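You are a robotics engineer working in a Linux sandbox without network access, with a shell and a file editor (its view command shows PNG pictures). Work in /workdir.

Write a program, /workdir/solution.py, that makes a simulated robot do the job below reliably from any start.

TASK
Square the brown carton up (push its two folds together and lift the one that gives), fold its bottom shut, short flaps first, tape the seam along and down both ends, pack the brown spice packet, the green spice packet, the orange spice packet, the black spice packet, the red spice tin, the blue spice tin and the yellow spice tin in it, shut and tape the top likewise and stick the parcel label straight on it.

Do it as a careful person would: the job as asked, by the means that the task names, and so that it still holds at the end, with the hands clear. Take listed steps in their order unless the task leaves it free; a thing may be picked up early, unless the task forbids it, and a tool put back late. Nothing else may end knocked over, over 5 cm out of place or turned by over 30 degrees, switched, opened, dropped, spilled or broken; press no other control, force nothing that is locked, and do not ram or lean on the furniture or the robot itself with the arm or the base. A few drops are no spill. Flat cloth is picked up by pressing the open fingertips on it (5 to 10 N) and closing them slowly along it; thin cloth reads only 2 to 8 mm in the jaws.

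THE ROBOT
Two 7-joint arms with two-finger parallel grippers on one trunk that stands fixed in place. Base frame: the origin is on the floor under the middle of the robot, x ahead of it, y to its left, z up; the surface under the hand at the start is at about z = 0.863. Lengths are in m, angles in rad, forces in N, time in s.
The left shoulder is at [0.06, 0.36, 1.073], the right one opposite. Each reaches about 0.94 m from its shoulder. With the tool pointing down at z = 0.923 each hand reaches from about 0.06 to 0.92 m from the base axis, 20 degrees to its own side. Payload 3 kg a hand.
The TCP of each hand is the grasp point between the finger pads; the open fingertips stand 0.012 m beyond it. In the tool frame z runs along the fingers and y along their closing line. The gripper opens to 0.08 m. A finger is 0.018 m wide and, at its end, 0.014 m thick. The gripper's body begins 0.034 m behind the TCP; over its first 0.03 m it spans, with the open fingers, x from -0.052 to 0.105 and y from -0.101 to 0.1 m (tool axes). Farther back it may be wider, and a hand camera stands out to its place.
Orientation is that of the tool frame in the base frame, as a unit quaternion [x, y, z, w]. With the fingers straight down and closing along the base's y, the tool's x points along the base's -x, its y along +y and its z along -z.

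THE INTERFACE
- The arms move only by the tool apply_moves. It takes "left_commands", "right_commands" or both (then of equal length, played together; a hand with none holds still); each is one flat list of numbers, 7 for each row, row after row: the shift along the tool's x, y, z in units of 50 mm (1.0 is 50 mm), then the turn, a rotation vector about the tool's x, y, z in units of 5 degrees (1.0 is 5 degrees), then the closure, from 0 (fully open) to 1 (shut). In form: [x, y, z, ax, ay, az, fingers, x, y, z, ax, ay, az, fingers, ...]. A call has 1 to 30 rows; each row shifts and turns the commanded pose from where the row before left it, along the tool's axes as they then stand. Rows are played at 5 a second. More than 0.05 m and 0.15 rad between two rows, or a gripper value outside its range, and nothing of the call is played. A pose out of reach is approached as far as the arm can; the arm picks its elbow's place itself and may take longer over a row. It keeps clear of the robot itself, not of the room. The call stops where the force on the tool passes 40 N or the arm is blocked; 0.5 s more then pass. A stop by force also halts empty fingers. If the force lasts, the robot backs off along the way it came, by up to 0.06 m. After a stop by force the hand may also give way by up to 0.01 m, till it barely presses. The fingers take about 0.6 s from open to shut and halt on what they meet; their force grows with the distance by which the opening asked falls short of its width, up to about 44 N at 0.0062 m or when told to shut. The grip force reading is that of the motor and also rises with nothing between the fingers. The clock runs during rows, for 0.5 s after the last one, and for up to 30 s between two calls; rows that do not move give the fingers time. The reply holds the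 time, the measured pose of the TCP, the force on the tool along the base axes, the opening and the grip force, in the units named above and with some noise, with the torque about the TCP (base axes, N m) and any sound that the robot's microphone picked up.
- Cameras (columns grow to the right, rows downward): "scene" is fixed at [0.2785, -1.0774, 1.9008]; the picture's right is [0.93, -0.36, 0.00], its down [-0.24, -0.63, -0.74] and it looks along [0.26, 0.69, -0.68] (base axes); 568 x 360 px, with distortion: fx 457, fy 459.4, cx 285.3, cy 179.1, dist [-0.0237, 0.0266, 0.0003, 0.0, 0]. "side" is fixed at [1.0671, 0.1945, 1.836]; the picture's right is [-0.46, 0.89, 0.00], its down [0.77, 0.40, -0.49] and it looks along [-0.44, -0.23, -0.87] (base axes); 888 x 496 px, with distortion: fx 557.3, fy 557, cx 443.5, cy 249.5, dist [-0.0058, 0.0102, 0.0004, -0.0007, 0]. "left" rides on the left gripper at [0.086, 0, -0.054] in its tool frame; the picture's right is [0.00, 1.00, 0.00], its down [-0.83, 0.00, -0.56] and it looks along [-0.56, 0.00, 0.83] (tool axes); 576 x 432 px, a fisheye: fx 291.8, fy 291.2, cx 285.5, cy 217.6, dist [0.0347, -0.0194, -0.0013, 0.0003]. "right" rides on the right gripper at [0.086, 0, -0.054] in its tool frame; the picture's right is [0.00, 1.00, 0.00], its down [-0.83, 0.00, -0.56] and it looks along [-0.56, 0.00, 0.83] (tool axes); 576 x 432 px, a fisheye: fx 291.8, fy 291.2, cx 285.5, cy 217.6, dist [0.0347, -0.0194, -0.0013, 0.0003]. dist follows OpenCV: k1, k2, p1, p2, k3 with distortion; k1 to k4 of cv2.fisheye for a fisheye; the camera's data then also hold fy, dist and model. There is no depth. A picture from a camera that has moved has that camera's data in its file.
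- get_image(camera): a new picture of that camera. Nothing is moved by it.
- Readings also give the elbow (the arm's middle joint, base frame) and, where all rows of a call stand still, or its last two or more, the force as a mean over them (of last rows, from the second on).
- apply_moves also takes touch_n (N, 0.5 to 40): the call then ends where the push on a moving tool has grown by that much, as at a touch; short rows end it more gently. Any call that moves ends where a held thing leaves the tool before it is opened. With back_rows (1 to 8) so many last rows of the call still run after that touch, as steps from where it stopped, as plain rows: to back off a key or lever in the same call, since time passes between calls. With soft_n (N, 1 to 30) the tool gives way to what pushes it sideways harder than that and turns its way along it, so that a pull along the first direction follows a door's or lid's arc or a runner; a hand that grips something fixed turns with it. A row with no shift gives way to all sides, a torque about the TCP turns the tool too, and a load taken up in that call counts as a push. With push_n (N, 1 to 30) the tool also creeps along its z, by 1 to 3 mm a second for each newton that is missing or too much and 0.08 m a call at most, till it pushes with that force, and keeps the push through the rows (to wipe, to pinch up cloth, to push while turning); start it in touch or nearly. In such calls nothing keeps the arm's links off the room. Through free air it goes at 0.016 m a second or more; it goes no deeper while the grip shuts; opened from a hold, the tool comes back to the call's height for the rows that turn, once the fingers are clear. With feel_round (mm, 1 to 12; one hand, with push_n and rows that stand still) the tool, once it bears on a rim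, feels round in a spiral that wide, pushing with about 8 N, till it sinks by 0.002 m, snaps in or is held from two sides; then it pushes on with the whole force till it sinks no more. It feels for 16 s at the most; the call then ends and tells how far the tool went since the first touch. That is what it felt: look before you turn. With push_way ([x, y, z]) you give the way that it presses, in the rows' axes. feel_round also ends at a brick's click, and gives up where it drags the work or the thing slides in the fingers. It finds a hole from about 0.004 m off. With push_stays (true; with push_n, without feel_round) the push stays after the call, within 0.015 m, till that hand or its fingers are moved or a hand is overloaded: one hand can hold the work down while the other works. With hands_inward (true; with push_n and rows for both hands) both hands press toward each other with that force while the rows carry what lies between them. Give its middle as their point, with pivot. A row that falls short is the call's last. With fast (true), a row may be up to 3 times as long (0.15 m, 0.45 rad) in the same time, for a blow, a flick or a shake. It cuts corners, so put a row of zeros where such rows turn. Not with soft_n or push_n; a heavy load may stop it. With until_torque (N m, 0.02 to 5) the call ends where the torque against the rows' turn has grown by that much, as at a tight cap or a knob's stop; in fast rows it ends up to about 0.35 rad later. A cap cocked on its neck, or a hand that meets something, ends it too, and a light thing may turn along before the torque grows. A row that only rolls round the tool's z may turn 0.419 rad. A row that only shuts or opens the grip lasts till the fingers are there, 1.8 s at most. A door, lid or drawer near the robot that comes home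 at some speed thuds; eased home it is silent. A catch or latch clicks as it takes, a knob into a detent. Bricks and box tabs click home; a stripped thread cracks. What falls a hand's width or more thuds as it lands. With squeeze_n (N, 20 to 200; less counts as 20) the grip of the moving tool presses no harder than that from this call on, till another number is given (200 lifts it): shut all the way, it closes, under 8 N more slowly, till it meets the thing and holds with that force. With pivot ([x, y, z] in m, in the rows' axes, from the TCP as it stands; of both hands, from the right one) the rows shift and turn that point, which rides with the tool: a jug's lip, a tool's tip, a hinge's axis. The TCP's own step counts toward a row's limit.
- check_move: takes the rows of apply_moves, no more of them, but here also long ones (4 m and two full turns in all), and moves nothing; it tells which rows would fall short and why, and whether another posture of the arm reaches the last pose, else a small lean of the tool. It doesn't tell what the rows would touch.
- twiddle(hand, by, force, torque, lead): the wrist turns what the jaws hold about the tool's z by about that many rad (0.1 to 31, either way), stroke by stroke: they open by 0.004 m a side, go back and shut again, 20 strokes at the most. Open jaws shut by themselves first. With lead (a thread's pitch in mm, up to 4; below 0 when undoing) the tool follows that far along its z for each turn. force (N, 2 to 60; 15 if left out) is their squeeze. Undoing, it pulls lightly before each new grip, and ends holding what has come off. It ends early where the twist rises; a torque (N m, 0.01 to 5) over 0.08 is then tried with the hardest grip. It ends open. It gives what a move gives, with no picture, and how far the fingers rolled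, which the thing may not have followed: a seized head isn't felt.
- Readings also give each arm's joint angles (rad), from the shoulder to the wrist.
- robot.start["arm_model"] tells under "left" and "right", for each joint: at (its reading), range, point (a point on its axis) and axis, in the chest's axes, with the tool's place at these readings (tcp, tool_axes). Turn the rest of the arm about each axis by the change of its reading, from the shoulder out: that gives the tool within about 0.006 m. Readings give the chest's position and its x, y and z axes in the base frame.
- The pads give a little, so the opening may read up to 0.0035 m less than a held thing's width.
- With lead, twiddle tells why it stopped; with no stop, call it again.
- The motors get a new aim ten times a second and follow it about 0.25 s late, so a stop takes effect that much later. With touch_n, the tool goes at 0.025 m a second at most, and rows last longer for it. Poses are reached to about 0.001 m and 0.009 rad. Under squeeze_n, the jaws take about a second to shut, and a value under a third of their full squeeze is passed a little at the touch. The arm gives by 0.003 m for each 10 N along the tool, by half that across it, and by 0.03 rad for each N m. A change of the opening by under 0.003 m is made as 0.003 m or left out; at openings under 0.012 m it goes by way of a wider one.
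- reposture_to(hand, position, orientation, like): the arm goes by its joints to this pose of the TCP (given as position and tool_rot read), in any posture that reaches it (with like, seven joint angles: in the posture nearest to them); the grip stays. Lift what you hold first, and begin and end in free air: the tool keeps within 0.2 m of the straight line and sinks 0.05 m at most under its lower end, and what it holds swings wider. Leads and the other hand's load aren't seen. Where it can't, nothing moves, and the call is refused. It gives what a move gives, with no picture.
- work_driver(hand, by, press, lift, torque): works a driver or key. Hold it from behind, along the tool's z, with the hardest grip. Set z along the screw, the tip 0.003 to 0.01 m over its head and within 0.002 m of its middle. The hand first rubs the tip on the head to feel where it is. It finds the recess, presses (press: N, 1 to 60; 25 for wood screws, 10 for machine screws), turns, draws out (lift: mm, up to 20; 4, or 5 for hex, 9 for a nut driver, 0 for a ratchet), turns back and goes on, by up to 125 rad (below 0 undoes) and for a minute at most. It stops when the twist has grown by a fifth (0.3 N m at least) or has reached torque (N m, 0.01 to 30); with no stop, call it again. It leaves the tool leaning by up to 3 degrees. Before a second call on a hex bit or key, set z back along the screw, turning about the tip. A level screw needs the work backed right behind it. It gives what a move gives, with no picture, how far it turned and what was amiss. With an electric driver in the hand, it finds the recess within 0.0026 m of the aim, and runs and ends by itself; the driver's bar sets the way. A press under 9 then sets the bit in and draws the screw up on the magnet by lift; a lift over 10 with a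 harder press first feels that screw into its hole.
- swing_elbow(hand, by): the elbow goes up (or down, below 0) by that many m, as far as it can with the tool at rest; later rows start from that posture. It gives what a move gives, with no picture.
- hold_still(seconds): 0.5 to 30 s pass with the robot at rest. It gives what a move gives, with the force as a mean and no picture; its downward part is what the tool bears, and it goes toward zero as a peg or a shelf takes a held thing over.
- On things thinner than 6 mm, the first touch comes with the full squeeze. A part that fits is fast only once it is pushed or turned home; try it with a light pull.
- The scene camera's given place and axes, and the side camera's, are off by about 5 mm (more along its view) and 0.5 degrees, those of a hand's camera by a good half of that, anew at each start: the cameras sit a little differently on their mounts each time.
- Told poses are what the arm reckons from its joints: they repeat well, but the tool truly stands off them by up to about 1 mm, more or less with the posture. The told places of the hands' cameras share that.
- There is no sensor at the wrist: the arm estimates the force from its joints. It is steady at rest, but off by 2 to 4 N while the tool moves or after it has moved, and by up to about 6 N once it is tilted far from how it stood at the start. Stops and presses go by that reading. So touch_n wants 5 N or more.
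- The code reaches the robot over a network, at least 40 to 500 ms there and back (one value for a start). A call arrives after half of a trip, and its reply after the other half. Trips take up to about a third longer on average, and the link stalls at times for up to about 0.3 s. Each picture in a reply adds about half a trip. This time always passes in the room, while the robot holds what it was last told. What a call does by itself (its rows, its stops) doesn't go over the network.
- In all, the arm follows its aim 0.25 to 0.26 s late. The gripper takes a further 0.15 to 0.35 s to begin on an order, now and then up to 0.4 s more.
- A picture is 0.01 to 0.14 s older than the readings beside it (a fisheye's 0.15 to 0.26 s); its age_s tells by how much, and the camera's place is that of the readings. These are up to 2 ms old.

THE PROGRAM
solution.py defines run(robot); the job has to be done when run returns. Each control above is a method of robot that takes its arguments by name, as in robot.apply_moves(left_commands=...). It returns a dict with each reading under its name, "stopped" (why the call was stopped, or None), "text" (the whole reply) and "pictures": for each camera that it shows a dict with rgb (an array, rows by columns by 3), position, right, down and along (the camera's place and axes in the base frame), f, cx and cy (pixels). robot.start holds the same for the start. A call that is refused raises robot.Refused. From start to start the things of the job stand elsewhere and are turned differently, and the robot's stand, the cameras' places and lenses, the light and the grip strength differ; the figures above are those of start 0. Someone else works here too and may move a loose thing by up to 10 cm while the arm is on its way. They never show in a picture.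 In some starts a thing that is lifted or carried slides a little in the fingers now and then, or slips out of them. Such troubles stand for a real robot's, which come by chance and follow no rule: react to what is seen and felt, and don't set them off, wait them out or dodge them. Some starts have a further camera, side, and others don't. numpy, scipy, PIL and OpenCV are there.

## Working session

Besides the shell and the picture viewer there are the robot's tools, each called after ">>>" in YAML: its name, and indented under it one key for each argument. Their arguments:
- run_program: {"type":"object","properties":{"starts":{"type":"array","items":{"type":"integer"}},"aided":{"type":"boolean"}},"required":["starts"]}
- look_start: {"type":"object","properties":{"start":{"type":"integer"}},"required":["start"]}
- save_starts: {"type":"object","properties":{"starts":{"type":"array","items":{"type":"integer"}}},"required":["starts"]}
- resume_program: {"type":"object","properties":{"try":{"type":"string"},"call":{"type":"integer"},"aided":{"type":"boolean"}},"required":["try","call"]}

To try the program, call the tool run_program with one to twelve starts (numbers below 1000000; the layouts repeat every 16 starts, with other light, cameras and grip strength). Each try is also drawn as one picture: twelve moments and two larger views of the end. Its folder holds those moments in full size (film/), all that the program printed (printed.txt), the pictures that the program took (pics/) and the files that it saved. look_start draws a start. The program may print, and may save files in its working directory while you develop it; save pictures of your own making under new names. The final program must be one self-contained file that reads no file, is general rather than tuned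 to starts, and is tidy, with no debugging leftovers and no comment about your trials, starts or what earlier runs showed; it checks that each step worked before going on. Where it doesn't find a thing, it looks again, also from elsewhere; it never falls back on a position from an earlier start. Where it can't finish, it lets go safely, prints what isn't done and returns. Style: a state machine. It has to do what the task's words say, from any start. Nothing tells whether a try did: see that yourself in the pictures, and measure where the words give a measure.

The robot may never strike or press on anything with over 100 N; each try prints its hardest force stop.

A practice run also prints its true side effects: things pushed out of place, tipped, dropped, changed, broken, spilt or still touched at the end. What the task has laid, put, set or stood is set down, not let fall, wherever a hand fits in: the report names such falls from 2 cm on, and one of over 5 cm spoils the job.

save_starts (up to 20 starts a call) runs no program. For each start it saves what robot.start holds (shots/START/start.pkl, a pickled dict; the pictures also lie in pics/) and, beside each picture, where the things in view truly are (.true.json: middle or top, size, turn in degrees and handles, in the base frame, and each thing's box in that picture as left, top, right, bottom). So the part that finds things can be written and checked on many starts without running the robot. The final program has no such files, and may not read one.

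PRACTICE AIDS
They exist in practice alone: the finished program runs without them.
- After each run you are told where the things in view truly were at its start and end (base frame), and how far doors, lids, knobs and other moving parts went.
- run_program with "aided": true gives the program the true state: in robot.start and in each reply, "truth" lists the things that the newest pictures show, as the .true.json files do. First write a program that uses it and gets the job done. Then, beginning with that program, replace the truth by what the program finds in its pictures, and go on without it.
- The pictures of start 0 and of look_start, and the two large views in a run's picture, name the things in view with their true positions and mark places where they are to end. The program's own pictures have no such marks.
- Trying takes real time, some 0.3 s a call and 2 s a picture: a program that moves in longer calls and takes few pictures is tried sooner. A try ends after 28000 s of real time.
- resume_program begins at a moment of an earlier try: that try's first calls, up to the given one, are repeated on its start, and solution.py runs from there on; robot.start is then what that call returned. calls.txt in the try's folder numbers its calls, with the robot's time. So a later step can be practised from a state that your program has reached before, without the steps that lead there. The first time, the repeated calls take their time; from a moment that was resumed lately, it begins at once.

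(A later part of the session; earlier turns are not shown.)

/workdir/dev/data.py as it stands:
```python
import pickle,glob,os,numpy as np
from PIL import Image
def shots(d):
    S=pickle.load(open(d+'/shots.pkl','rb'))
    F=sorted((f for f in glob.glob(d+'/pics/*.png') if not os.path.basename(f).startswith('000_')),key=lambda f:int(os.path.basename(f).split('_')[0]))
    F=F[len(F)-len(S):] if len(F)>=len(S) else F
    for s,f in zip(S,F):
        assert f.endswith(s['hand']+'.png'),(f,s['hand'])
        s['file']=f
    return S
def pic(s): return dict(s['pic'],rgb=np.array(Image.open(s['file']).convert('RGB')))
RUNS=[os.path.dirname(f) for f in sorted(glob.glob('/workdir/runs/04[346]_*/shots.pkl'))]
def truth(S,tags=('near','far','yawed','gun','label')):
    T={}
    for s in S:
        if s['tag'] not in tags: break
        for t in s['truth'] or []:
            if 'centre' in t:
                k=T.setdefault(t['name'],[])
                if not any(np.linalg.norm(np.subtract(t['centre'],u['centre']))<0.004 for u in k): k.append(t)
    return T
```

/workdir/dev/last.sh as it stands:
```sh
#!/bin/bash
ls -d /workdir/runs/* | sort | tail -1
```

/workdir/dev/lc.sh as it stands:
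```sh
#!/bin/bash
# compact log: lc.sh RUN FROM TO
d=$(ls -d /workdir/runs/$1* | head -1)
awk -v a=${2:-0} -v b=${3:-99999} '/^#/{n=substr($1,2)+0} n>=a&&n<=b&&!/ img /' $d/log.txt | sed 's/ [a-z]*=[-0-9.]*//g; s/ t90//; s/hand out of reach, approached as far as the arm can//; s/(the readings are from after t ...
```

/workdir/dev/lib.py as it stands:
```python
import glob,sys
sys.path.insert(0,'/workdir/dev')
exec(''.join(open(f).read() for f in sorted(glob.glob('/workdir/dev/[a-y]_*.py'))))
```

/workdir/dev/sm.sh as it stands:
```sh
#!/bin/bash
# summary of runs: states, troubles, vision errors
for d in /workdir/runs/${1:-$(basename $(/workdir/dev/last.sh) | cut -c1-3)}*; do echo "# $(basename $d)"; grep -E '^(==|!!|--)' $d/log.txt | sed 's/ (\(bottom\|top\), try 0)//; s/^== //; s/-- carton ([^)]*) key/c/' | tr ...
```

>>> run_program:
  starts: [56,57,58,59,60,61,62,63]

```text
start 56: the program ran to its end; ended at 1605 s after 702 calls; force stops 0; side effects: none; picture: runs/095_start56/film.png
truly, at the start (base frame, m): brown carton middle [0.622, -0.019, 0.865], turned -53.0 degrees; spice packet middle [0.685, 0.235, 0.882], turned 6.0 degrees; brown carton inside top [0.586, -0.046, 0.951], turned -53.0 degrees; spice packet middle [0.69, 0.411, 0.882], turned -150.0 degrees; spice packet middle [0.789, 0.151, 0.882], turned -61.0 degrees; spice packet middle [0.727, 0.323, 0.882], turned 95.0 degrees; spice tin middle [0.596, 0.255, 0.882], turned -120.0 degrees; spice tin middle [0.511, 0.193, 0.882], turned -50.0 degrees; spice tin middle [0.554, 0.352, 0.882], turned 173.0 degrees; parcel label middle [0.694, -0.57, 0.938], turned -87.0 degrees; brown carton back wall middle [0.724, -0.155, 0.875], turned to 178.0 degrees (shut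 90.0, open 0.0); brown carton left wall middle [0.601, 0.009, 0.872], turned to 2.0 degrees (shut 90.0, open 0.0); brown carton back bottom flap middle [0.648, -0.211, 0.875], turned to 0.0 degrees (shut 90.0, open 0.0); brown carton back top flap middle [0.799, -0.099, 0.875], turned to 0.0 degrees (shut 90.0, open 0.0); brown carton front bottom flap middle [0.547, -0.075, 0.865], turned to 0.0 degrees (shut 90.0, open 0.0); brown carton front top flap middle [0.697, 0.037, 0.865], turned to 0.0 degrees (shut 90.0, open 0.0)
truly, at the end (base frame, m): brown carton middle [0.532, -0.07, 0.915], turned 176.0 degrees; spice packet middle [0.63, 0.055, 0.889], turned -80.0 degrees; brown carton inside top [0.538, 0.017, 0.871], turned 176.0 degrees; spice packet middle [0.449, 0.07, 0.889], turned -106.0 degrees; spice packet middle [0.494, 0.063, 0.889], turned 75.0 degrees; spice packet middle [0.61, 0.139, 0.882], turned -94.0 degrees; spice tin middle [0.628, -0.02, 0.89], turned -173.0 degrees; spice tin middle [0.447, -0.003, 0.89], turned -61.0 degrees; spice tin middle [0.538, -0.009, 0.886], turned 121.0 degrees; parcel label middle [0.531, -0.023, 0.968], turned -94.0 degrees; red tape gun middle [0.663, -0.393, 0.892], turned 6.0 degrees; brown carton back top flap middle [0.539, 0.061, 0.966], turned to 90.2 degrees (shut 90.0, open 0.0); label feeder middle [0.72, -0.568, 0.9], turned -87.0 degrees; brown carton right top flap middle [0.458, 0.023, 0.962], turned to 90.0 degrees (shut 90.0, open 0.0); brown carton back wall middle [0.542, 0.104, 0.915], turned to 90.9 degrees (shut 90.0, open 0.0); brown carton left top flap middle [0.615, 0.011, 0.962], turned to 90.0 degrees (shut 90.0, open 0.0)
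truly, parts that move: brown carton back wall turns from 90 (shut) to 0 (open) degrees: 178 at the start, 90.7 to 178 on the way, 90.9 at the end; brown carton left wall turns from 90 (shut) to 0 (open) degrees: 2 at the start, 2 to 131.6 on the way, 89.1 at the end; brown carton back bottom flap turns from 90 (shut) to 0 (open) degrees: 0 at the start, -0.5 to 90.3 on the way, 90 at the end; brown carton back top flap turns from 90 (shut) to 0 (open) degrees: 0 at the start, 0 to 90.3 on the way, 90.2 at the end; brown carton front bottom flap turns from 90 (shut) to 0 (open) degrees: 0 at the start, 0 to 90.3 on the way, 90 at the end; brown carton front top flap turns from 90 (shut) to 0 (open) degrees: 0 at the start, 0 to 90.3 on the way, 90.2 at the end; brown carton left top flap turns from 90 (shut) to 0 (open) degrees: 0 at the start, -1.5 to 118.6 on the way, 90 at the end; brown carton left bottom flap turns from 90 (shut) to 0 (open) degrees: 0 at the start, -0.9 to 119.5 on the way, 89.7 at the end
tape: the roller does not bear on the carton
pack: the held thing has slipped out
pack: the held thing has slipped out
pack: the held thing has slipped out
pack: the held thing has slipped out
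pack: the held thing has slipped out
pack: there is no room to shift: black
pack: there is no room to shift: black

start 57: the program ran to its end; ended at 1123 s after 513 calls; force stops 0; side effects: none; picture: runs/095_start57/film.png
truly, at the start (base frame, m): brown carton middle [0.523, 0.017, 0.865], turned -170.0 degrees; spice packet middle [0.733, 0.089, 0.882], turned 162.0 degrees; brown carton inside top [0.516, 0.061, 0.951], turned -170.0 degrees; spice packet middle [0.501, 0.277, 0.882], turned 72.0 degrees; spice packet middle [0.704, 0.201, 0.882], turned 146.0 degrees; spice packet middle [0.704, 0.364, 0.882], turned 146.0 degrees; spice tin middle [0.374, 0.256, 0.882], turned 169.0 degrees; spice tin middle [0.604, 0.312, 0.882], turned -57.0 degrees; spice tin middle [0.426, 0.387, 0.882], turned -28.0 degrees; parcel label middle [0.679, -0.554, 0.938], turned -94.0 degrees; brown carton back wall middle [0.356, -0.012, 0.875], turned to 178.0 degrees (shut 90.0, open 0.0); brown carton back top flap middle [0.372, -0.104, 0.875], turned to 0.0 degrees (shut 90.0, open 0.0); brown carton right top flap middle [0.337, -0.107, 0.868], turned to -0.0 degrees (shut 90.0, open 0.0); brown carton back bottom flap middle [0.34, 0.08, 0.875], turned to 0.0 degrees (shut 90.0, open 0.0); brown carton right bottom flap middle [0.306, 0.071, 0.868], turned to -0.0 degrees (shut 90.0, open 0.0); brown carton front top flap middle [0.539, -0.075, 0.865], turned to 0.0 degrees (shut 90.0, open 0.0)
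truly, at the end (base frame, m): brown carton middle [0.527, -0.067, 0.915], turned 176.0 degrees; spice packet middle [0.628, 0.055, 0.889], turned 96.0 degrees; brown carton inside top [0.533, 0.02, 0.871], turned 176.0 degrees; spice packet middle [0.441, 0.07, 0.889], turned -99.0 degrees; spice packet middle [0.487, 0.061, 0.889], turned 83.0 degrees; spice packet middle [0.552, 0.055, 0.887], turned -94.0 degrees; spice tin middle [0.56, -0.012, 0.889], turned 136.0 degrees; spice tin middle [0.509, -0.009, 0.892], turned -103.0 degrees; spice tin middle [0.539, -0.01, 0.931], turned -84.0 degrees; parcel label middle [0.529, -0.018, 0.968], turned -94.0 degrees; label feeder middle [0.705, -0.556, 0.9], turned -94.0 degrees; brown carton back top flap middle [0.536, 0.063, 0.966], turned to 90.2 degrees (shut 90.0, open 0.0); red tape gun middle [0.542, -0.28, 0.892], turned 16.0 degrees; brown carton right top flap middle [0.455, 0.026, 0.962], turned to 90.0 degrees (shut 90.0, open 0.0); brown carton left top flap middle [0.612, 0.014, 0.962], turned to 90.0 degrees (shut 90.0, open 0.0); brown carton back wall middle [0.54, 0.107, 0.915], turned to 90.1 degrees (shut 90.0, open 0.0)
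truly, parts that move: brown carton back wall turns from 90 (shut) to 0 (open) degrees: 178 at the start, 89.6 to 178 on the way, 90.1 at the end; brown carton back top flap turns from 90 (shut) to 0 (open) degrees: 0 at the start, -0.2 to 90.3 on the way, 90.2 at the end; brown carton right top flap turns from 90 (shut) to 0 (open) degrees: -0 at the start, -0 to 116.3 on the way, 90 at the end; brown carton back bottom flap turns from 90 (shut) to 0 (open) degrees: 0 at the start, -0.8 to 90.3 on the way, 90 at the end; brown carton right bottom flap turns from 90 (shut) to 0 (open) degrees: -0 at the start, -3 to 116.8 on the way, 89.7 at the end; brown carton front top flap turns from 90 (shut) to 0 (open) degrees: 0 at the start, -0.7 to 90.3 on the way, 90.2 at the end; brown carton left bottom flap turns from 90 (shut) to 0 (open) degrees: 0 at the start, -1 to 119 on the way, 89.7 at the end; brown carton front bottom flap turns from 90 (shut) to 0 (open) degrees: 0 at the start, 0 to 90.3 on the way, 90 at the end
pack: the held thing has slipped out
pack: a pose was out of reach

start 58: the program ran to its end; ended at 1007 s after 452 calls; force stops 0; side effects: none; picture: runs/095_start58/film.png
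truly, at the start (base frame, m): brown carton middle [0.589, -0.013, 0.865], turned -83.0 degrees; spice packet middle [0.392, 0.288, 0.882], turned 67.0 degrees; brown carton inside top [0.544, -0.019, 0.951], turned -83.0 degrees; spice packet middle [0.592, 0.161, 0.882], turned -166.0 degrees; spice packet middle [0.726, 0.348, 0.882], turned 74.0 degrees; spice packet middle [0.814, 0.129, 0.882], turned 39.0 degrees; spice tin middle [0.616, 0.285, 0.882], turned -92.0 degrees; spice tin middle [0.676, 0.196, 0.882], turned 101.0 degrees; spice tin middle [0.525, 0.281, 0.882], turned -117.0 degrees; parcel label middle [0.758, -0.556, 0.938], turned -87.0 degrees; brown carton back wall middle [0.611, -0.182, 0.875], turned to 178.0 degrees (shut 90.0, open 0.0); brown carton back bottom flap middle [0.518, -0.194, 0.875], turned to 0.0 degrees (shut 90.0, open 0.0); brown carton back top flap middle [0.704, -0.169, 0.875], turned to 0.0 degrees (shut 90.0, open 0.0); brown carton left wall middle [0.584, 0.022, 0.872], turned to 2.0 degrees (shut 90.0, open 0.0); brown carton front bottom flap middle [0.496, -0.025, 0.865], turned to 0.0 degrees (shut 90.0, open 0.0); brown carton right bottom flap middle [0.526, -0.228, 0.868], turned to -0.0 degrees (shut 90.0, open 0.0)
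truly, at the end (base frame, m): brown carton middle [0.53, -0.07, 0.915], turned 174.0 degrees; spice packet middle [0.629, 0.053, 0.889], turned -78.0 degrees; brown carton inside top [0.539, 0.017, 0.871], turned 174.0 degrees; spice packet middle [0.448, 0.07, 0.889], turned -104.0 degrees; spice packet middle [0.493, 0.063, 0.889], turned -103.0 degrees; spice packet middle [0.555, 0.053, 0.887], turned 85.0 degrees; spice tin middle [0.625, -0.022, 0.89], turned -130.0 degrees; spice tin middle [0.446, -0.005, 0.89], turned 43.0 degrees; spice tin middle [0.535, -0.013, 0.886], turned -164.0 degrees; parcel label middle [0.529, -0.022, 0.968], turned -96.0 degrees; red tape gun middle [0.581, -0.38, 0.892], turned 5.0 degrees; brown carton back top flap middle [0.539, 0.06, 0.966], turned to 90.2 degrees (shut 90.0, open 0.0); label feeder middle [0.784, -0.555, 0.9], turned -87.0 degrees; brown carton right top flap middle [0.458, 0.026, 0.962], turned to 90.0 degrees (shut 90.0, open 0.0); brown carton back wall middle [0.544, 0.103, 0.915], turned to 91.3 degrees (shut 90.0, open 0.0); brown carton left top flap middle [0.615, 0.008, 0.962], turned to 90.0 degrees (shut 90.0, open 0.0)
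truly, parts that move: brown carton back wall turns from 90 (shut) to 0 (open) degrees: 178 at the start, 90.2 to 178 on the way, 91.3 at the end; brown carton back bottom flap turns from 90 (shut) to 0 (open) degrees: 0 at the start, -0.5 to 90.3 on the way, 90 at the end; brown carton back top flap turns from 90 (shut) to 0 (open) degrees: 0 at the start, 0 to 90.3 on the way, 90.2 at the end; brown carton left wall turns from 90 (shut) to 0 (open) degrees: 2 at the start, 2 to 132.3 on the way, 88.7 at the end; brown carton front bottom flap turns from 90 (shut) to 0 (open) degrees: 0 at the start, 0 to 90.3 on the way, 90 at the end; brown carton right bottom flap turns from 90 (shut) to 0 (open) degrees: -0 at the start, -1.4 to 117 on the way, 89.7 at the end; brown carton left bottom flap turns from 90 (shut) to 0 (open) degrees: 0 at the start, -0.8 to 121.9 on the way, 89.7 at the end; brown carton left top flap turns from 90 (shut) to 0 (open) degrees: 0 at the start, -1.5 to 118 on the way, 90 at the end
clear: not where it was: green

start 59: the program ran to its end; ended at 947 s after 443 calls; force stops 0; side effects: none; picture: runs/095_start59/film.png
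truly, at the start (base frame, m): brown carton middle [0.596, 0.032, 0.865], turned -109.0 degrees; spice packet middle [0.882, 0.293, 0.882], turned -171.0 degrees; brown carton inside top [0.554, 0.046, 0.951], turned -109.0 degrees; spice packet middle [0.487, 0.441, 0.882], turned -3.0 degrees; spice packet middle [0.762, 0.311, 0.882], turned -59.0 degrees; spice packet middle [0.601, 0.336, 0.882], turned 151.0 degrees; spice tin middle [0.557, 0.252, 0.882], turned -176.0 degrees; spice tin middle [0.494, 0.345, 0.882], turned 33.0 degrees; spice tin middle [0.672, 0.216, 0.882], turned -134.0 degrees; parcel label middle [0.68, -0.49, 0.938], turned -106.0 degrees; brown carton back wall middle [0.541, -0.129, 0.875], turned to 178.0 degrees (shut 90.0, open 0.0); brown carton left wall middle [0.607, 0.065, 0.872], turned to 2.0 degrees (shut 90.0, open 0.0); brown carton back bottom flap middle [0.452, -0.099, 0.875], turned to 0.0 degrees (shut 90.0, open 0.0); brown carton back top flap middle [0.63, -0.159, 0.875], turned to 0.0 degrees (shut 90.0, open 0.0); brown carton front bottom flap middle [0.507, 0.062, 0.865], turned to 0.0 degrees (shut 90.0, open 0.0); brown carton front top flap middle [0.685, 0.001, 0.865], turned to 0.0 degrees (shut 90.0, open 0.0)
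truly, at the end (base frame, m): brown carton middle [0.533, -0.067, 0.915], turned 174.0 degrees; spice packet middle [0.635, 0.051, 0.889], turned -85.0 degrees; brown carton inside top [0.541, 0.019, 0.871], turned 174.0 degrees; spice packet middle [0.449, 0.068, 0.889], turned 80.0 degrees; spice packet middle [0.496, 0.062, 0.889], turned 80.0 degrees; spice packet middle [0.558, 0.053, 0.887], turned -96.0 degrees; spice tin middle [0.628, -0.023, 0.89], turned 139.0 degrees; spice tin middle [0.45, -0.002, 0.89], turned -18.0 degrees; spice tin middle [0.541, -0.011, 0.886], turned 160.0 degrees; parcel label middle [0.533, -0.021, 0.968], turned -96.0 degrees; red tape gun middle [0.59, -0.355, 0.892], turned 4.0 degrees; label feeder middle [0.705, -0.497, 0.9], turned -106.0 degrees; brown carton back top flap middle [0.543, 0.063, 0.966], turned to 90.2 degrees (shut 90.0, open 0.0); brown carton right top flap middle [0.462, 0.028, 0.962], turned to 90.0 degrees (shut 90.0, open 0.0); brown carton back wall middle [0.547, 0.106, 0.915], turned to 91.1 degrees (shut 90.0, open 0.0); brown carton left top flap middle [0.618, 0.011, 0.962], turned to 90.0 degrees (shut 90.0, open 0.0)
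truly, parts that move: brown carton back wall turns from 90 (shut) to 0 (open) degrees: 178 at the start, 90.1 to 178 on the way, 91.1 at the end; brown carton left wall turns from 90 (shut) to 0 (open) degrees: 2 at the start, 2 to 131.7 on the way, 88.9 at the end; brown carton back bottom flap turns from 90 (shut) to 0 (open) degrees: 0 at the start, -0.5 to 90.3 on the way, 90 at the end; brown carton back top flap turns from 90 (shut) to 0 (open) degrees: 0 at the start, 0 to 90.3 on the way, 90.2 at the end; brown carton front bottom flap turns from 90 (shut) to 0 (open) degrees: 0 at the start, 0 to 90.3 on the way, 90 at the end; brown carton front top flap turns from 90 (shut) to 0 (open) degrees: 0 at the start, -1.3 to 90.3 on the way, 90.2 at the end; brown carton left bottom flap turns from 90 (shut) to 0 (open) degrees: 0 at the start, -0.9 to 119.6 on the way, 89.7 at the end; brown carton right bottom flap turns from 90 (shut) to 0 (open) degrees: -0 at the start, -1.4 to 117.1 on the way, 89.7 at the end

start 60: the program ran to its end; ended at 1077 s after 442 calls; force stops 0; side effects: none; picture: runs/095_start60/film.png
truly, at the start (base frame, m): brown carton middle [0.602, 0.064, 0.865], turned -100.0 degrees; spice packet middle [0.744, 0.444, 0.882], turned 120.0 degrees; brown carton inside top [0.558, 0.072, 0.951], turned -100.0 degrees; spice packet middle [0.47, 0.273, 0.882], turned -100.0 degrees; spice packet middle [0.468, 0.425, 0.882], turned 10.0 degrees; spice packet middle [0.712, 0.275, 0.882], turned -146.0 degrees; spice tin middle [0.392, 0.135, 0.882], turned -170.0 degrees; spice tin middle [0.362, 0.234, 0.882], turned -122.0 degrees; spice tin middle [0.604, 0.298, 0.882], turned -111.0 degrees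; parcel label middle [0.671, -0.505, 0.938], turned -93.0 degrees; brown carton back bottom flap middle [0.479, -0.086, 0.875], turned to 0.0 degrees (shut 90.0, open 0.0); brown carton front bottom flap middle [0.51, 0.081, 0.865], turned to 0.0 degrees (shut 90.0, open 0.0); brown carton left bottom flap middle [0.52, 0.115, 0.872], turned to 0.0 degrees (shut 90.0, open 0.0); brown carton back wall middle [0.571, -0.103, 0.875], turned to 178.0 degrees (shut 90.0, open 0.0); brown carton left wall middle [0.609, 0.099, 0.872], turned to 2.0 degrees (shut 90.0, open 0.0); brown carton back top flap middle [0.663, -0.12, 0.875], turned to 0.0 degrees (shut 90.0, open 0.0)
truly, at the end (base frame, m): brown carton middle [0.532, -0.066, 0.915], turned 176.0 degrees; spice packet middle [0.629, 0.059, 0.889], turned -77.0 degrees; brown carton inside top [0.539, 0.02, 0.871], turned 176.0 degrees; spice packet middle [0.448, 0.071, 0.889], turned 79.0 degrees; spice packet middle [0.492, 0.067, 0.889], turned 80.0 degrees; spice packet middle [0.556, 0.057, 0.887], turned -94.0 degrees; spice tin middle [0.628, -0.019, 0.89], turned 165.0 degrees; spice tin middle [0.448, -0.006, 0.89], turned -151.0 degrees; spice tin middle [0.539, -0.01, 0.886], turned -149.0 degrees; parcel label middle [0.532, -0.019, 0.968], turned -94.0 degrees; label feeder middle [0.697, -0.506, 0.9], turned -93.0 degrees; red tape gun middle [0.564, -0.334, 0.892], turned -3.0 degrees; brown carton back top flap middle [0.541, 0.064, 0.966], turned to 90.2 degrees (shut 90.0, open 0.0); brown carton right top flap middle [0.46, 0.026, 0.962], turned to 90.0 degrees (shut 90.0, open 0.0); brown carton back wall middle [0.544, 0.107, 0.915], turned to 90.3 degrees (shut 90.0, open 0.0); brown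 carton left top flap middle [0.617, 0.014, 0.962], turned to 90.0 degrees (shut 90.0, open 0.0)
truly, parts that move: brown carton back bottom flap turns from 90 (shut) to 0 (open) degrees: 0 at the start, -0.9 to 90.3 on the way, 90 at the end; brown carton front bottom flap turns from 90 (shut) to 0 (open) degrees: 0 at the start, 0 to 90.3 on the way, 90 at the end; brown carton left bottom flap turns from 90 (shut) to 0 (open) degrees: 0 at the start, -0.4 to 119.3 on the way, 89.7 at the end; brown carton back wall turns from 90 (shut) to 0 (open) degrees: 178 at the start, 90.3 to 178 on the way, 90.3 at the end; brown carton left wall turns from 90 (shut) to 0 (open) degrees: 2 at the start, 2 to 131.5 on the way, 89.7 at the end; brown carton back top flap turns from 90 (shut) to 0 (open) degrees: 0 at the start, 0 to 90.3 on the way, 90.2 at the end; brown carton left top flap turns from 90 (shut) to 0 (open) degrees: 0 at the start, -1.5 to 118.5 on the way, 90 at the end; brown carton front top flap turns from 90 (shut) to 0 (open) degrees: 0 at the start, 0 to 90.3 on the way, 90.2 at the end
tape: the held thing has slipped out

start 61: the program ran to its end; ended at 1187 s after 526 calls; force stops 0; side effects: none; picture: runs/095_start61/film.png
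truly, at the start (base frame, m): brown carton middle [0.66, -0.014, 0.865], turned -94.0 degrees; spice packet middle [0.698, 0.412, 0.882], turned -110.0 degrees; brown carton inside top [0.616, -0.012, 0.951], turned -94.0 degrees; spice packet middle [0.385, 0.196, 0.882], turned -85.0 degrees; spice packet middle [0.552, 0.324, 0.882], turned 158.0 degrees; spice packet middle [0.877, 0.267, 0.882], turned 15.0 degrees; spice tin middle [0.707, 0.309, 0.882], turned -158.0 degrees; spice tin middle [0.514, 0.208, 0.882], turned 66.0 degrees; spice tin middle [0.603, 0.212, 0.882], turned 60.0 degrees; parcel label middle [0.691, -0.551, 0.938], turned -88.0 degrees; brown carton back bottom flap middle [0.556, -0.178, 0.875], turned to 0.0 degrees (shut 90.0, open 0.0); brown carton back wall middle [0.65, -0.184, 0.875], turned to 178.0 degrees (shut 90.0, open 0.0); brown carton front bottom flap middle [0.567, -0.009, 0.865], turned to 0.0 degrees (shut 90.0, open 0.0); brown carton left bottom flap middle [0.573, 0.026, 0.872], turned to 0.0 degrees (shut 90.0, open 0.0); brown carton back top flap middle [0.743, -0.19, 0.875], turned to 0.0 degrees (shut 90.0, open 0.0); brown carton left wall middle [0.663, 0.021, 0.872], turned to 2.0 degrees (shut 90.0, open 0.0)
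truly, at the end (base frame, m): brown carton middle [0.529, -0.068, 0.915], turned 176.0 degrees; spice packet middle [0.626, 0.057, 0.889], turned 104.0 degrees; brown carton inside top [0.535, 0.019, 0.871], turned 176.0 degrees; spice packet middle [0.446, 0.073, 0.889], turned 77.0 degrees; spice packet middle [0.551, 0.057, 0.887], turned -94.0 degrees; spice tin middle [0.623, -0.02, 0.89], turned 142.0 degrees; parcel label middle [0.531, -0.02, 0.968], turned -94.0 degrees; red tape gun middle [0.605, -0.376, 0.892], turned 12.0 degrees; label feeder middle [0.717, -0.55, 0.9], turned -88.0 degrees; brown carton back top flap middle [0.538, 0.063, 0.966], turned to 90.2 degrees (shut 90.0, open 0.0); brown carton right top flap middle [0.457, 0.025, 0.962], turned to 90.0 degrees (shut 90.0, open 0.0); brown carton back wall middle [0.541, 0.106, 0.915], turned to 90.4 degrees (shut 90.0, open 0.0); brown carton left top flap middle [0.613, 0.013, 0.962], turned to 90.0 degrees (shut 90.0, open 0.0); brown carton front top flap middle [0.532, -0.024, 0.966], turned to 90.2 degrees (shut 90.0, open 0.0); brown carton right wall middle [0.413, 0.028, 0.915], turned to 89.6 degrees (shut 90.0, open 0.0)
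truly, parts that move: brown carton back bottom flap turns from 90 (shut) to 0 (open) degrees: 0 at the start, -1 to 90.3 on the way, 90 at the end; brown carton back wall turns from 90 (shut) to 0 (open) degrees: 178 at the start, 90.3 to 178 on the way, 90.4 at the end; brown carton front bottom flap turns from 90 (shut) to 0 (open) degrees: 0 at the start, 0 to 90.3 on the way, 90 at the end; brown carton left bottom flap turns from 90 (shut) to 0 (open) degrees: 0 at the start, -0.9 to 120.7 on the way, 89.7 at the end; brown carton back top flap turns from 90 (shut) to 0 (open) degrees: 0 at the start, 0 to 90.3 on the way, 90.2 at the end; brown carton left wall turns from 90 (shut) to 0 (open) degrees: 2 at the start, 2 to 132 on the way, 89.6 at the end; brown carton left top flap turns from 90 (shut) to 0 (open) degrees: 0 at the start, -1.4 to 119.7 on the way, 90 at the end; brown carton right bottom flap turns from 90 (shut) to 0 (open) degrees: -0 at the start, -1.1 to 119.1 on the way, 89.7 at the end
clear: the held thing has slipped out
clear: the held thing has slipped out
pack: a pose was out of reach

start 62: the program ran to its end; ended at 1153 s after 484 calls; force stops 0; side effects: none; picture: runs/095_start62/film.png
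truly, at the start (base frame, m): brown carton middle [0.636, -0.056, 0.865], turned -80.0 degrees; spice packet middle [0.773, 0.138, 0.882], turned 167.0 degrees; brown carton inside top [0.593, -0.064, 0.951], turned -80.0 degrees; spice packet middle [0.828, 0.215, 0.882], turned 14.0 degrees; spice packet middle [0.415, 0.107, 0.882], turned 137.0 degrees; spice packet middle [0.704, 0.316, 0.882], turned -113.0 degrees; spice tin middle [0.676, 0.222, 0.882], turned -61.0 degrees; spice tin middle [0.581, 0.179, 0.882], turned -94.0 degrees; spice tin middle [0.561, 0.303, 0.882], turned -105.0 degrees; parcel label middle [0.676, -0.613, 0.938], turned -89.0 degrees; brown carton back bottom flap middle [0.574, -0.24, 0.875], turned to 0.0 degrees (shut 90.0, open 0.0); brown carton front bottom flap middle [0.544, -0.072, 0.865], turned to 0.0 degrees (shut 90.0, open 0.0); brown carton left bottom flap middle [0.542, -0.037, 0.872], turned to 0.0 degrees (shut 90.0, open 0.0); brown carton right bottom flap middle [0.584, -0.274, 0.868], turned to -0.0 degrees (shut 90.0, open 0.0); brown carton back wall middle [0.666, -0.223, 0.875], turned to 178.0 degrees (shut 90.0, open 0.0); brown carton left wall middle [0.63, -0.022, 0.872], turned to 2.0 degrees (shut 90.0, open 0.0)
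truly, at the end (base frame, m): brown carton middle [0.531, -0.069, 0.915], turned 175.0 degrees; spice packet middle [0.631, 0.055, 0.889], turned -80.0 degrees; brown carton inside top [0.538, 0.017, 0.871], turned 175.0 degrees; spice packet middle [0.449, 0.069, 0.889], turned 76.0 degrees; spice packet middle [0.492, 0.063, 0.889], turned 76.0 degrees; spice packet middle [0.556, 0.055, 0.887], turned 85.0 degrees; spice tin middle [0.627, -0.02, 0.89], turned -106.0 degrees; spice tin middle [0.446, -0.002, 0.89], turned -149.0 degrees; spice tin middle [0.538, -0.01, 0.886], turned -146.0 degrees; parcel label middle [0.53, -0.022, 0.968], turned -95.0 degrees; brown carton back top flap middle [0.54, 0.061, 0.966], turned to 90.2 degrees (shut 90.0, open 0.0); red tape gun middle [0.778, -0.457, 0.892], turned -3.0 degrees; label feeder middle [0.702, -0.613, 0.9], turned -89.0 degrees; brown carton right top flap middle [0.459, 0.024, 0.962], turned to 90.0 degrees (shut 90.0, open 0.0); brown carton back wall middle [0.544, 0.104, 0.915], turned to 90.6 degrees (shut 90.0, open 0.0); brown carton left top flap middle [0.616, 0.01, 0.962], turned to 90.0 degrees (shut 90.0, open 0.0)
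truly, parts that move: brown carton back bottom flap turns from 90 (shut) to 0 (open) degrees: 0 at the start, -0.3 to 90.3 on the way, 90 at the end; brown carton front bottom flap turns from 90 (shut) to 0 (open) degrees: 0 at the start, 0 to 90.3 on the way, 90 at the end; brown carton left bottom flap turns from 90 (shut) to 0 (open) degrees: 0 at the start, -1.2 to 119 on the way, 89.7 at the end; brown carton right bottom flap turns from 90 (shut) to 0 (open) degrees: -0 at the start, -0.9 to 118.8 on the way, 89.7 at the end; brown carton back wall turns from 90 (shut) to 0 (open) degrees: 178 at the start, 90.4 to 178 on the way, 90.6 at the end; brown carton left wall turns from 90 (shut) to 0 (open) degrees: 2 at the start, 2 to 131.5 on the way, 89.4 at the end; brown carton right wall turns from 90 (shut) to 0 (open) degrees: 2 at the start, 2 to 131.5 on the way, 89.4 at the end; brown carton right top flap turns from 90 (shut) to 0 (open) degrees: -0 at the start, -0.1 to 122 on the way, 90 at the end
pack: not where it was: green

start 63: the program ran to its end; ended at 1237 s after 578 calls; force stops 0; side effects: none; picture: runs/095_start63/film.png
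truly, at the start (base frame, m): spice packet middle [0.812, 0.264, 0.882], turned -168.0 degrees; brown carton inside top [0.676, 0.085, 0.951], turned -112.0 degrees; spice packet middle [0.691, 0.396, 0.882], turned -150.0 degrees; spice packet middle [0.856, 0.394, 0.882], turned 54.0 degrees; spice packet middle [0.924, 0.271, 0.882], turned 106.0 degrees; spice tin middle [0.586, 0.283, 0.882], turned -41.0 degrees; spice tin middle [0.529, 0.142, 0.882], turned 144.0 degrees; spice tin middle [0.525, 0.411, 0.882], turned 77.0 degrees; parcel label middle [0.717, -0.557, 0.938], turned -87.0 degrees; brown carton back wall middle [0.652, -0.089, 0.875], turned to 178.0 degrees (shut 90.0, open 0.0); brown carton back top flap middle [0.739, -0.125, 0.875], turned to 0.0 degrees (shut 90.0, open 0.0); brown carton right wall middle [0.639, -0.122, 0.868], turned to 2.0 degrees (shut 90.0, open 0.0); brown carton right top flap middle [0.722, -0.156, 0.868], turned to -0.0 degrees (shut 90.0, open 0.0); brown carton back bottom flap middle [0.566, -0.054, 0.875], turned to 0.0 degrees (shut 90.0, open 0.0); brown carton right bottom flap middle [0.556, -0.088, 0.868], turned to -0.0 degrees (shut 90.0, open 0.0); brown carton front top flap middle [0.804, 0.032, 0.865], turned to 0.0 degrees (shut 90.0, open 0.0)
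truly, at the end (base frame, m): brown carton middle [0.528, -0.064, 0.915], turned 175.0 degrees; spice packet middle [0.629, 0.06, 0.889], turned -81.0 degrees; brown carton inside top [0.536, 0.023, 0.871], turned 175.0 degrees; spice packet middle [0.448, 0.078, 0.889], turned -106.0 degrees; spice packet middle [0.494, 0.069, 0.889], turned 74.0 degrees; spice packet middle [0.553, 0.059, 0.887], turned -96.0 degrees; spice tin middle [0.625, -0.009, 0.89], turned -84.0 degrees; spice tin middle [0.445, 0.002, 0.89], turned 29.0 degrees; spice tin middle [0.537, -0.005, 0.886], turned 27.0 degrees; parcel label middle [0.532, -0.019, 0.968], turned -95.0 degrees; red tape gun middle [0.649, -0.369, 0.892], turned 5.0 degrees; brown carton back top flap middle [0.539, 0.066, 0.966], turned to 90.2 degrees (shut 90.0, open 0.0); label feeder middle [0.743, -0.555, 0.9], turned -87.0 degrees; brown carton right top flap middle [0.457, 0.03, 0.962], turned to 90.0 degrees (shut 90.0, open 0.0); brown carton back wall middle [0.543, 0.109, 0.915], turned to 90.6 degrees (shut 90.0, open 0.0); brown carton left top flap middle [0.614, 0.015, 0.962], turned to 90.0 degrees (shut 90.0, open 0.0)
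truly, parts that move: brown carton back wall turns from 90 (shut) to 0 (open) degrees: 178 at the start, 90.5 to 178 on the way, 90.6 at the end; brown carton back top flap turns from 90 (shut) to 0 (open) degrees: 0 at the start, 0 to 90.3 on the way, 90.2 at the end; brown carton right wall turns from 90 (shut) to 0 (open) degrees: 2 at the start, 2 to 131.3 on the way, 89.4 at the end; brown carton right top flap turns from 90 (shut) to 0 (open) degrees: -0 at the start, -0.1 to 117.3 on the way, 90 at the end; brown carton back bottom flap turns from 90 (shut) to 0 (open) degrees: 0 at the start, -0.8 to 90.3 on the way, 90 at the end; brown carton right bottom flap turns from 90 (shut) to 0 (open) degrees: -0 at the start, -2.3 to 120.9 on the way, 89.7 at the end; brown carton front top flap turns from 90 (shut) to 0 (open) degrees: 0 at the start, 0 to 90.3 on the way, 90.2 at the end; brown carton left bottom flap turns from 90 (shut) to 0 (open) degrees: 0 at the start, -0.8 to 115.8 on the way, 89.7 at the end
clear: not where it was: blue
tape: the held thing has slipped out
pack: the held thing has slipped out
pack: the held thing has slipped out
```

```bash
cd /workdir; W=2500 dev/sm.sh 095_start56; W=900 dev/sm.sh 095_start57;  grep -n "found\|!!" runs/095_start56/log.txt | cut -c1-220
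```

```text
# 095_start56
survey @0;clear @9;clear @19;clear @29;slide @29;c 0 ;c 0 ;clear @40;square @40;c 0 ;c 84 ;stand @57;c 84 ;c 0 ;place @72;c 0 ;fold @81;c 50 ;tape @99;!! tape: the roller does not bear on the carton;tape (bottom, try 1) @147;c 90 ;c 50 ;c 90 ;-- tape 16 17 18 17 35 31 31 31 32 32 33 34 34 33 32 39;flip @204;c 0 ;place @217;c 0 ;pack @227;pack @263;!! pack: the held thing has slipped out;pack (top, try 1) @280;c 0 ;!! pack: the held thing has slipped out;pack (top, try 2) @307;c 0 ;!! pack: the held thing has slipped out;pack (top, try 3) @333;c 0 ;pack @359;pack @388;pack @410;!! pack: the held thing has slipped out;pack (top, try 1) @424;c 0 ;!! pack: the held thing has slipped out;pack (top, try 2) @453;c 0 ;!! pack: there is no room to shift: black;pack (top, try 3) @477;c 0 ;!! pack: there is no room to shift: black;pack (top, try 4) @502;c 0 ;pack @524;pack @552;pack @579;pack @596;place @596;c 0 ;c 0 ;fold @608;c 50 ;tape @626;c 90 ;-- tape 9 10 13 12 38 31 31 31 32 32 33 33 33 33 31 33;label @666;c 90 ;smooth @685;c 90 ;tidy @698;end @702;

pack: the held thing has slipped out
pack: there is no room to shift: black
pack: there is no room to shift: black
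# 095_start57
survey @0;clear @10;clear @20;clear @30;clear @40;clear @50;slide @50;c 0 ;c 0 ;clear @64;square @64;c 0 ;c 84 ;stand @82;c 84 ;c 0 ;place @98;c 0 ;fold @107;c 50 ;tape @125;c 90 ;-- tape 12 13 19 19 31 27 28 28 29 30 30 31 30 30 29 29;flip @166;c 0 ;place @180;c 0 ;pack @189;!! pack: the held thing has slipped out;pack (top, try 1) @208;c 0 ;pack @236;pack @269;pack @298;pack @320;pack @337;!! pack: a pose was out of reach;pack (top, try 1) @360;c 0 ;pack @390;pack @406;place @406;c 0 ;c 0 ;fold @418;c 50 ;tape @436;c 90 ;-- tape 11 12 19 18 28 26 26 28 29 29 29 29 29 30 28 26;label @478;c 90 ;smooth @496;c 90 ;tidy @509;end @513;

pack: the held thing has slipped out
pack: a pose was out of reach
11:.. found 
128:.. found gun(0.575,-0.432,5.848) 
163:!! tape: the roller does not bear on the carton
186:.. found gun(0.690,-0.420,6.536) 
197:.. found gun(0.565,-0.422,6.201) 
274:.. found brown(0.469,0.289,45.258) missing blue
277:.. found blue(0.390,0.193,30.940) 
328:!! pack: the held thing has slipped out
349:.. found green(0.616,0.125,107.283) missing blue
352:.. found blue(0.390,0.193,12.467) 
361:!! pack: the held thing has slipped out
382:.. found green(0.604,0.124,115.285) missing blue
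385:.. found blue(0.391,0.193,29.251) 
393:!! pack: the held thing has slipped out
415:.. found green(0.598,0.136,115.542) missing blue
418:.. found blue(0.390,0.193,26.074) 
504:!! pack: the held thing has slipped out
525:.. found black(0.699,0.212,-5.510) missing blue
528:.. found blue(0.391,0.193,20.416) 
540:!! pack: the held thing has slipped out
565:.. found black(0.587,0.040,140.666) missing blue
568:.. found blue(0.391,0.193,20.222) 
569:!! pack: there is no room to shift: black
595:.. found black(0.587,0.040,140.592) missing blue
598:.. found blue(0.390,0.193,20.472) 
599:!! pack: there is no room to shift: black
756:.. found gun(0.568,-0.421,6.177) 
839:.. found gun(0.570,-0.420,5.867) 
```

View /workdir/runs/095_start56/film.png

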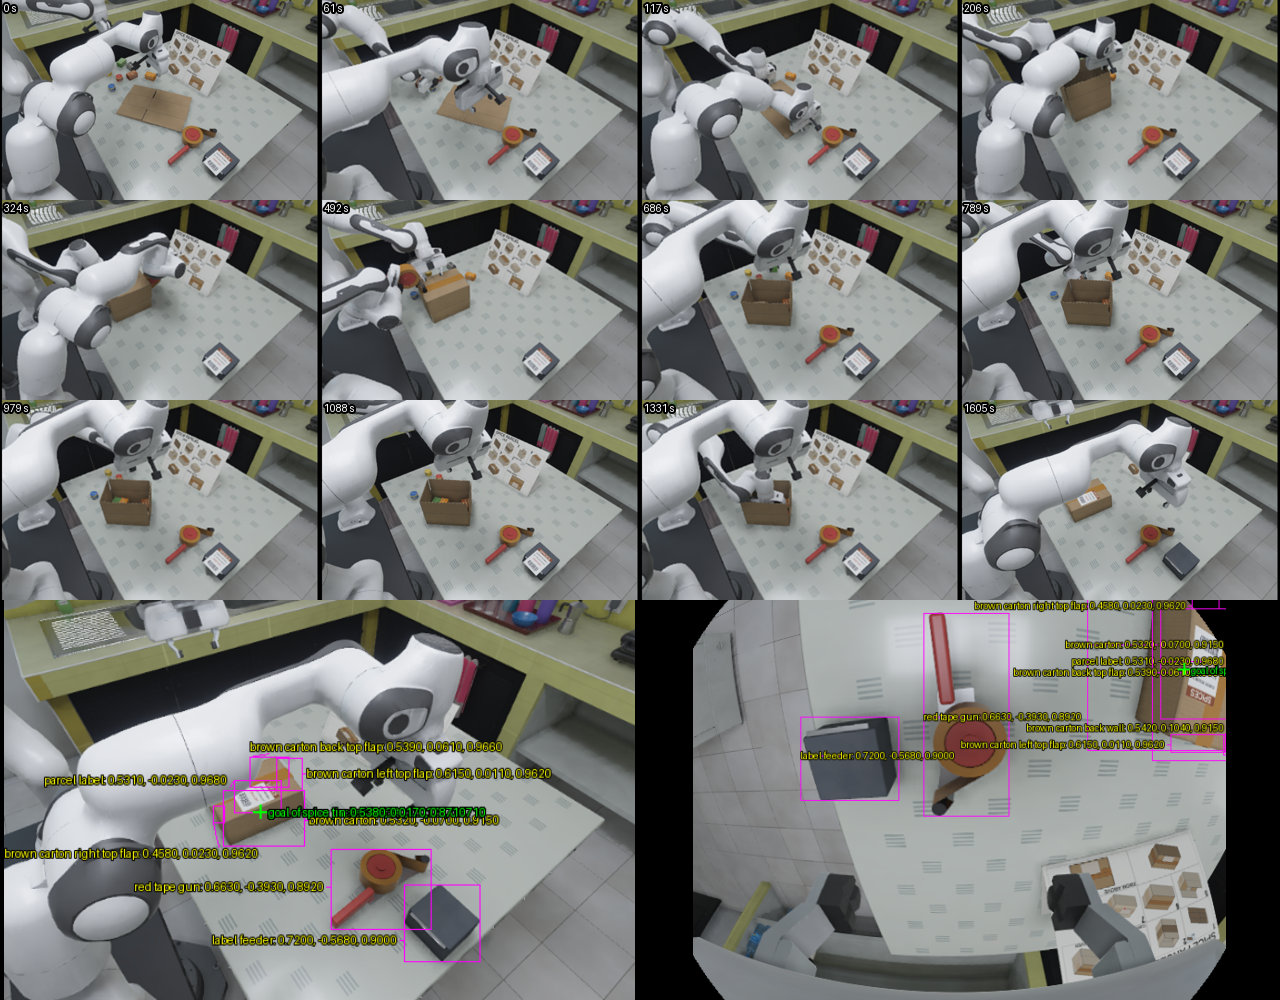

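```bash
cd /workdir && W=170 dev/lc.sh 095_start56 440 524 | head -80; cat dev/ov.py
```

```text
#440 t1028 L(0.688,0.212,0.974) F(-0.2,0.8,0.4) o0.0638 
.. black moved (-0,0,0) score 0.70
#442 t1029 L(0.686,0.214,0.933) F(-0.4,-0.1,0.6) o0.0638 
#443 t1032 L(0.686,0.213,0.893) F(-0.2,0.5,1.2) o0.0638 
#444 t1034 L(0.686,0.213,0.893) F(-0.4,0.4,1.2) o0.0430 
#445 t1036 L(0.685,0.213,0.973) F(0.9,1.8,-0.3) o0.0430 
.. box shift -1 score 0.56 err 
#447 t1041 L(0.654,0.126,1.112) F(-0.5,0.4,-0.2) o0.0430 
#448 t1043 L(0.568,-0.006,1.112) F(0.1,1.4,0.8) o0.0282 STOP:stopped in row 6 (left hand): the held thing left the tool; the commanded pose is now the measured one heard:
!! pack: the held thing has slipped out
#450 t1046 L(0.567,-0.007,1.151) F(0.2,1.1,0.6) o0.0430 
#451 t1048 R(0.529,-0.224,1.349) F(-0.3,1.3,0.0) o0.0800 
#452 t1049 L(0.567,-0.007,1.152) F(0.0,0.9,0.8) o0.0430 
#453 t1050 R(0.529,-0.224,1.349) F(-0.2,1.5,-0.1) o0.0800 
== pack (top, try 2) @453
#454 t1054 L(0.465,0.240,1.253) F(1.8,1.0,0.3) o0.0800 R(0.467,-0.280,1.253) F(0.1,1.3,0.9) o0.0800 
#457 t1057 L(0.707,0.200,1.239) F(0.4,1.8,0.9) o0.0800 R(0.663,-0.400,1.230) F(-1.4,0.1,0.4) o0.0800 
#460 t1063 L(0.455,-0.020,1.115) F(-1.2,0.4,0.3) o0.0800 
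#462 t1066 L(0.567,-0.104,1.116) F(-0.8,1.3,0.3) o0.0800 
#464 t1071 L(0.529,0.209,1.311) F(0.0,0.9,1.2) o0.0800 R(0.530,-0.209,1.312) F(-1.2,0.5,0.4) o0.0800 
-- carton (0.520,-0.048,141.667,0.841) key 0 
#467 t1076 L(0.466,0.239,1.253) F(0.1,0.4,0.6) o0.0800 
#469 t1079 L(0.707,0.199,1.239) F(0.2,-0.3,0.2) o0.0800 
.. found black(0.587,0.040,140.666) missing blue
#471 t1085 L(0.536,0.283,1.223) F(0.4,-0.2,-0.5) o0.0800 
.. found blue(0.391,0.193,20.222) 
!! pack: there is no room to shift: black
#474 t1090 L(0.535,0.277,1.263) F(0.8,0.6,0.3) o0.0800 
#475 t1092 R(0.530,-0.225,1.349) F(-0.1,0.9,-0.4) o0.0800 
#476 t1093 L(0.535,0.277,1.263) F(0.8,0.6,0.2) o0.0800 
#477 t1094 R(0.530,-0.224,1.349) F(-0.2,0.9,-0.3) o0.0800 
== pack (top, try 3) @477
#478 t1098 L(0.466,0.239,1.252) F(1.8,0.6,1.9) o0.0800 R(0.466,-0.280,1.253) F(0.3,0.4,0.2) o0.0800 
#481 reposture_to t1102 R(0.466,-0.279,1.253) F(-1.9,0.1,0.4) o0.0800 J(0.34,-0.25,-0.14,1.83,0.02,1.84,0.21) 
#482 t1104 L(0.708,0.200,1.239) F(0.2,1.4,0.4) o0.0800 R(0.661,-0.400,1.229) F(0.0,-0.3,-0.3) o0.0800 
#485 t1110 L(0.455,-0.019,1.115) F(0.8,0.7,0.1) o0.0800 
#487 t1113 L(0.566,-0.105,1.116) F(-0.2,1.0,1.0) o0.0800 
#489 t1118 L(0.529,0.210,1.311) F(0.8,1.9,0.8) o0.0800 R(0.530,-0.210,1.312) F(-0.1,-0.4,0.4) o0.0800 
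-- carton (0.520,-0.048,141.736,0.897) key 0 
#492 t1123 L(0.466,0.239,1.252) F(0.2,0.6,-0.1) o0.0800 
#494 t1126 L(0.708,0.199,1.239) F(1.3,0.6,-0.8) o0.0800 
.. found black(0.587,0.040,140.592) missing blue
#496 t1131 L(0.536,0.284,1.222) F(0.2,-0.1,0.0) o0.0800 
.. found blue(0.390,0.193,20.472) 
!! pack: there is no room to shift: black
#499 t1136 L(0.535,0.277,1.262) F(0.2,0.8,-1.1) o0.0800 
#500 t1138 R(0.530,-0.225,1.349) F(-0.8,1.1,-0.9) o0.0800 
#501 t1140 L(0.535,0.278,1.262) F(-0.3,0.6,-0.8) o0.0800 
#502 t1140 R(0.530,-0.225,1.349) F(-0.8,1.0,-0.8) o0.0800 
== pack (top, try 4) @502
#503 t1144 L(0.466,0.239,1.253) F(1.7,1.8,0.4) o0.0800 R(0.465,-0.280,1.253) F(1.3,2.1,1.4) o0.0800 
#506 t1148 L(0.708,0.199,1.239) F(0.7,2.3,1.1) o0.0800 R(0.660,-0.400,1.229) F(-0.8,0.1,0.6) o0.0800 
#509 reposture_to t1150 L(0.707,0.200,1.239) F(-0.1,1.2,1.1) o0.0800 J(0.27,0.38,-0.04,1.12,0.00,1.61,0.24) 
#510 t1156 L(0.454,-0.018,1.114) F(0.4,0.6,1.1) o0.0800 
#512 t1158 L(0.564,-0.105,1.115) F(0.2,0.4,-0.3) o0.0800 
#514 t1164 L(0.529,0.210,1.311) F(-0.1,1.3,-0.5) o0.0800 R(0.529,-0.210,1.312) F(-0.1,-0.6,-0.3) o0.0800 
-- carton (0.520,-0.048,141.823,0.776) key 0 
#517 t1169 L(0.524,-0.017,1.111) F(-0.5,1.8,0.0) o0.0800 
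#518 t1171 L(0.524,-0.017,1.112) F(-0.4,1.3,-0.4) o0.0800 
#519 t1172 L(0.524,-0.018,1.033) F(-0.1,1.7,0.5) o0.0800 
#520 t1178 L(0.523,-0.017,0.920) F(1.1,1.0,1.9) o0.0800 STOP:stopped in row 9 (left hand): the force on the tool changed by as much as was asked; the commanded pose now l
#521 t1179 L(0.524,-0.017,0.927) F(0.1,0.9,-1.0) o0.0800 
#522 t1180 L(0.524,-0.017,0.927) F(0.0,1.0,-1.0) o0.0800 
#523 t1182 L(0.524,-0.017,0.957) F(0.2,1.3,-0.1) o0.0800 
#524 t1185 L(0.536,-0.027,1.113) F(-0.2,0.2,-0.3) o0.0400 
== pack (top, try 0) @524
"""helpers: views from a run's shots, overlays"""
exec(open('/workdir/dev/lib.py').read())
import data,pickle,os
from PIL import Image
def run_dir(n): return sorted(glob.glob('/workdir/runs/%s*'%n))[0]
def mounts_of(d): return pickle.load(open((d if os.path.exists(d+'/states.pkl') else run_dir('054'))+'/states.pkl','rb'))[-1]['job']['mounts']
def views_of(run,ns):
    d=run_dir(run); M=mounts_of(d); S={s['n']:s for s in data.shots(d)}
    return [View(data.pic(S[n]),S[n]['hand'],S[n]['opening'],M[S[n]['hand']]) for n in ns]
def pix(v,P):
    x,y,z=((np.atleast_2d(P)-v.eye)@v.axes.T).T; c=v.picture; r=np.maximum(np.hypot(x,y),1e-9); a=np.arctan2(r,z); s=a*np.polyval([*c['dist'][::-1],1],a*a)/r
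    return np.c_[x*s*c['f']+c['cx'],y*s*c['fy']+c['cy']]
def draw(v,parts=(),pose=None,like=None,pts=None):
    im=np.ascontiguousarray(v.picture['rgb'] if like is None else np.uint8(np.dstack([v.likeness(like)*255]*3)))
    im=im.copy()
    for col,c in parts:
        P=placed(c,pose); ahead=P.mean(0)-v.eye; pl=tool(ahead,v.axes[0])[:,:2]; R=P-v.eye; f=R@pl/(R@ahead)[:,None]
        H=P[cv2.convexHull(np.float32(f),returnPoints=False)[:,0]]
        for a,b in zip(H,np.roll(H,-1,0)):
            for u in pix(v,np.linspace(a,b,25)): cv2.circle(im,(int(round(u[0])),int(round(u[1]))),0,(255,0,255),-1)
    if pts is not None:
        for u in pix(v,pts): cv2.circle(im,(int(round(u[0])),int(round(u[1]))),1,(0,255,255),-1)
    return im[::-1,::-1]
def sheet(ims,cols,scale=1,out='/workdir/v/m.png'):
    h,w=ims[0].shape[:2]; ims=list(ims)+[np.zeros_like(ims[0])]*(-len(ims)%cols)
    W=np.vstack([np.hstack(ims[i:i+cols]) for i in range(0,len(ims),cols)])
    Image.fromarray(W).resize((int(W.shape[1]*scale),int(W.shape[0]*scale)),Image.LANCZOS).save(out)
def wall(run,n=None,pose=(0.5375,0.018,170),h=0.187,k=-1,hand='left'):
    d=run_dir(run); n=n or [s['n'] for s in data.shots(d) if s['hand']==hand][-1]
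    v,=views_of(run,[n]); b=Box(pose,h); v.hidden[:]=False
    P=b.at(k*0.1235,0,0)+np.arange(-0.1,0.1,0.0005)[None,:,None]*b.s+np.arange(0.02,-0.12,-0.0005)[:,None,None]*Z
    im=np.dstack([np.nan_to_num(v.sample(np.float32(v.picture['rgb'][...,c]),P)) for c in range(3)]).astype(np.uint8).copy()
    for u in np.arange(0,0.11,0.02): cv2.line(im,(0,int((u+0.02)/0.0005)),(30,int((u+0.02)/0.0005)),(0,0,0)); cv2.putText(im,'%d'%round(u*1000),(32,int((u+0.02)/0.0005)+4),0,0.4,(0,0,0))
    return im
```

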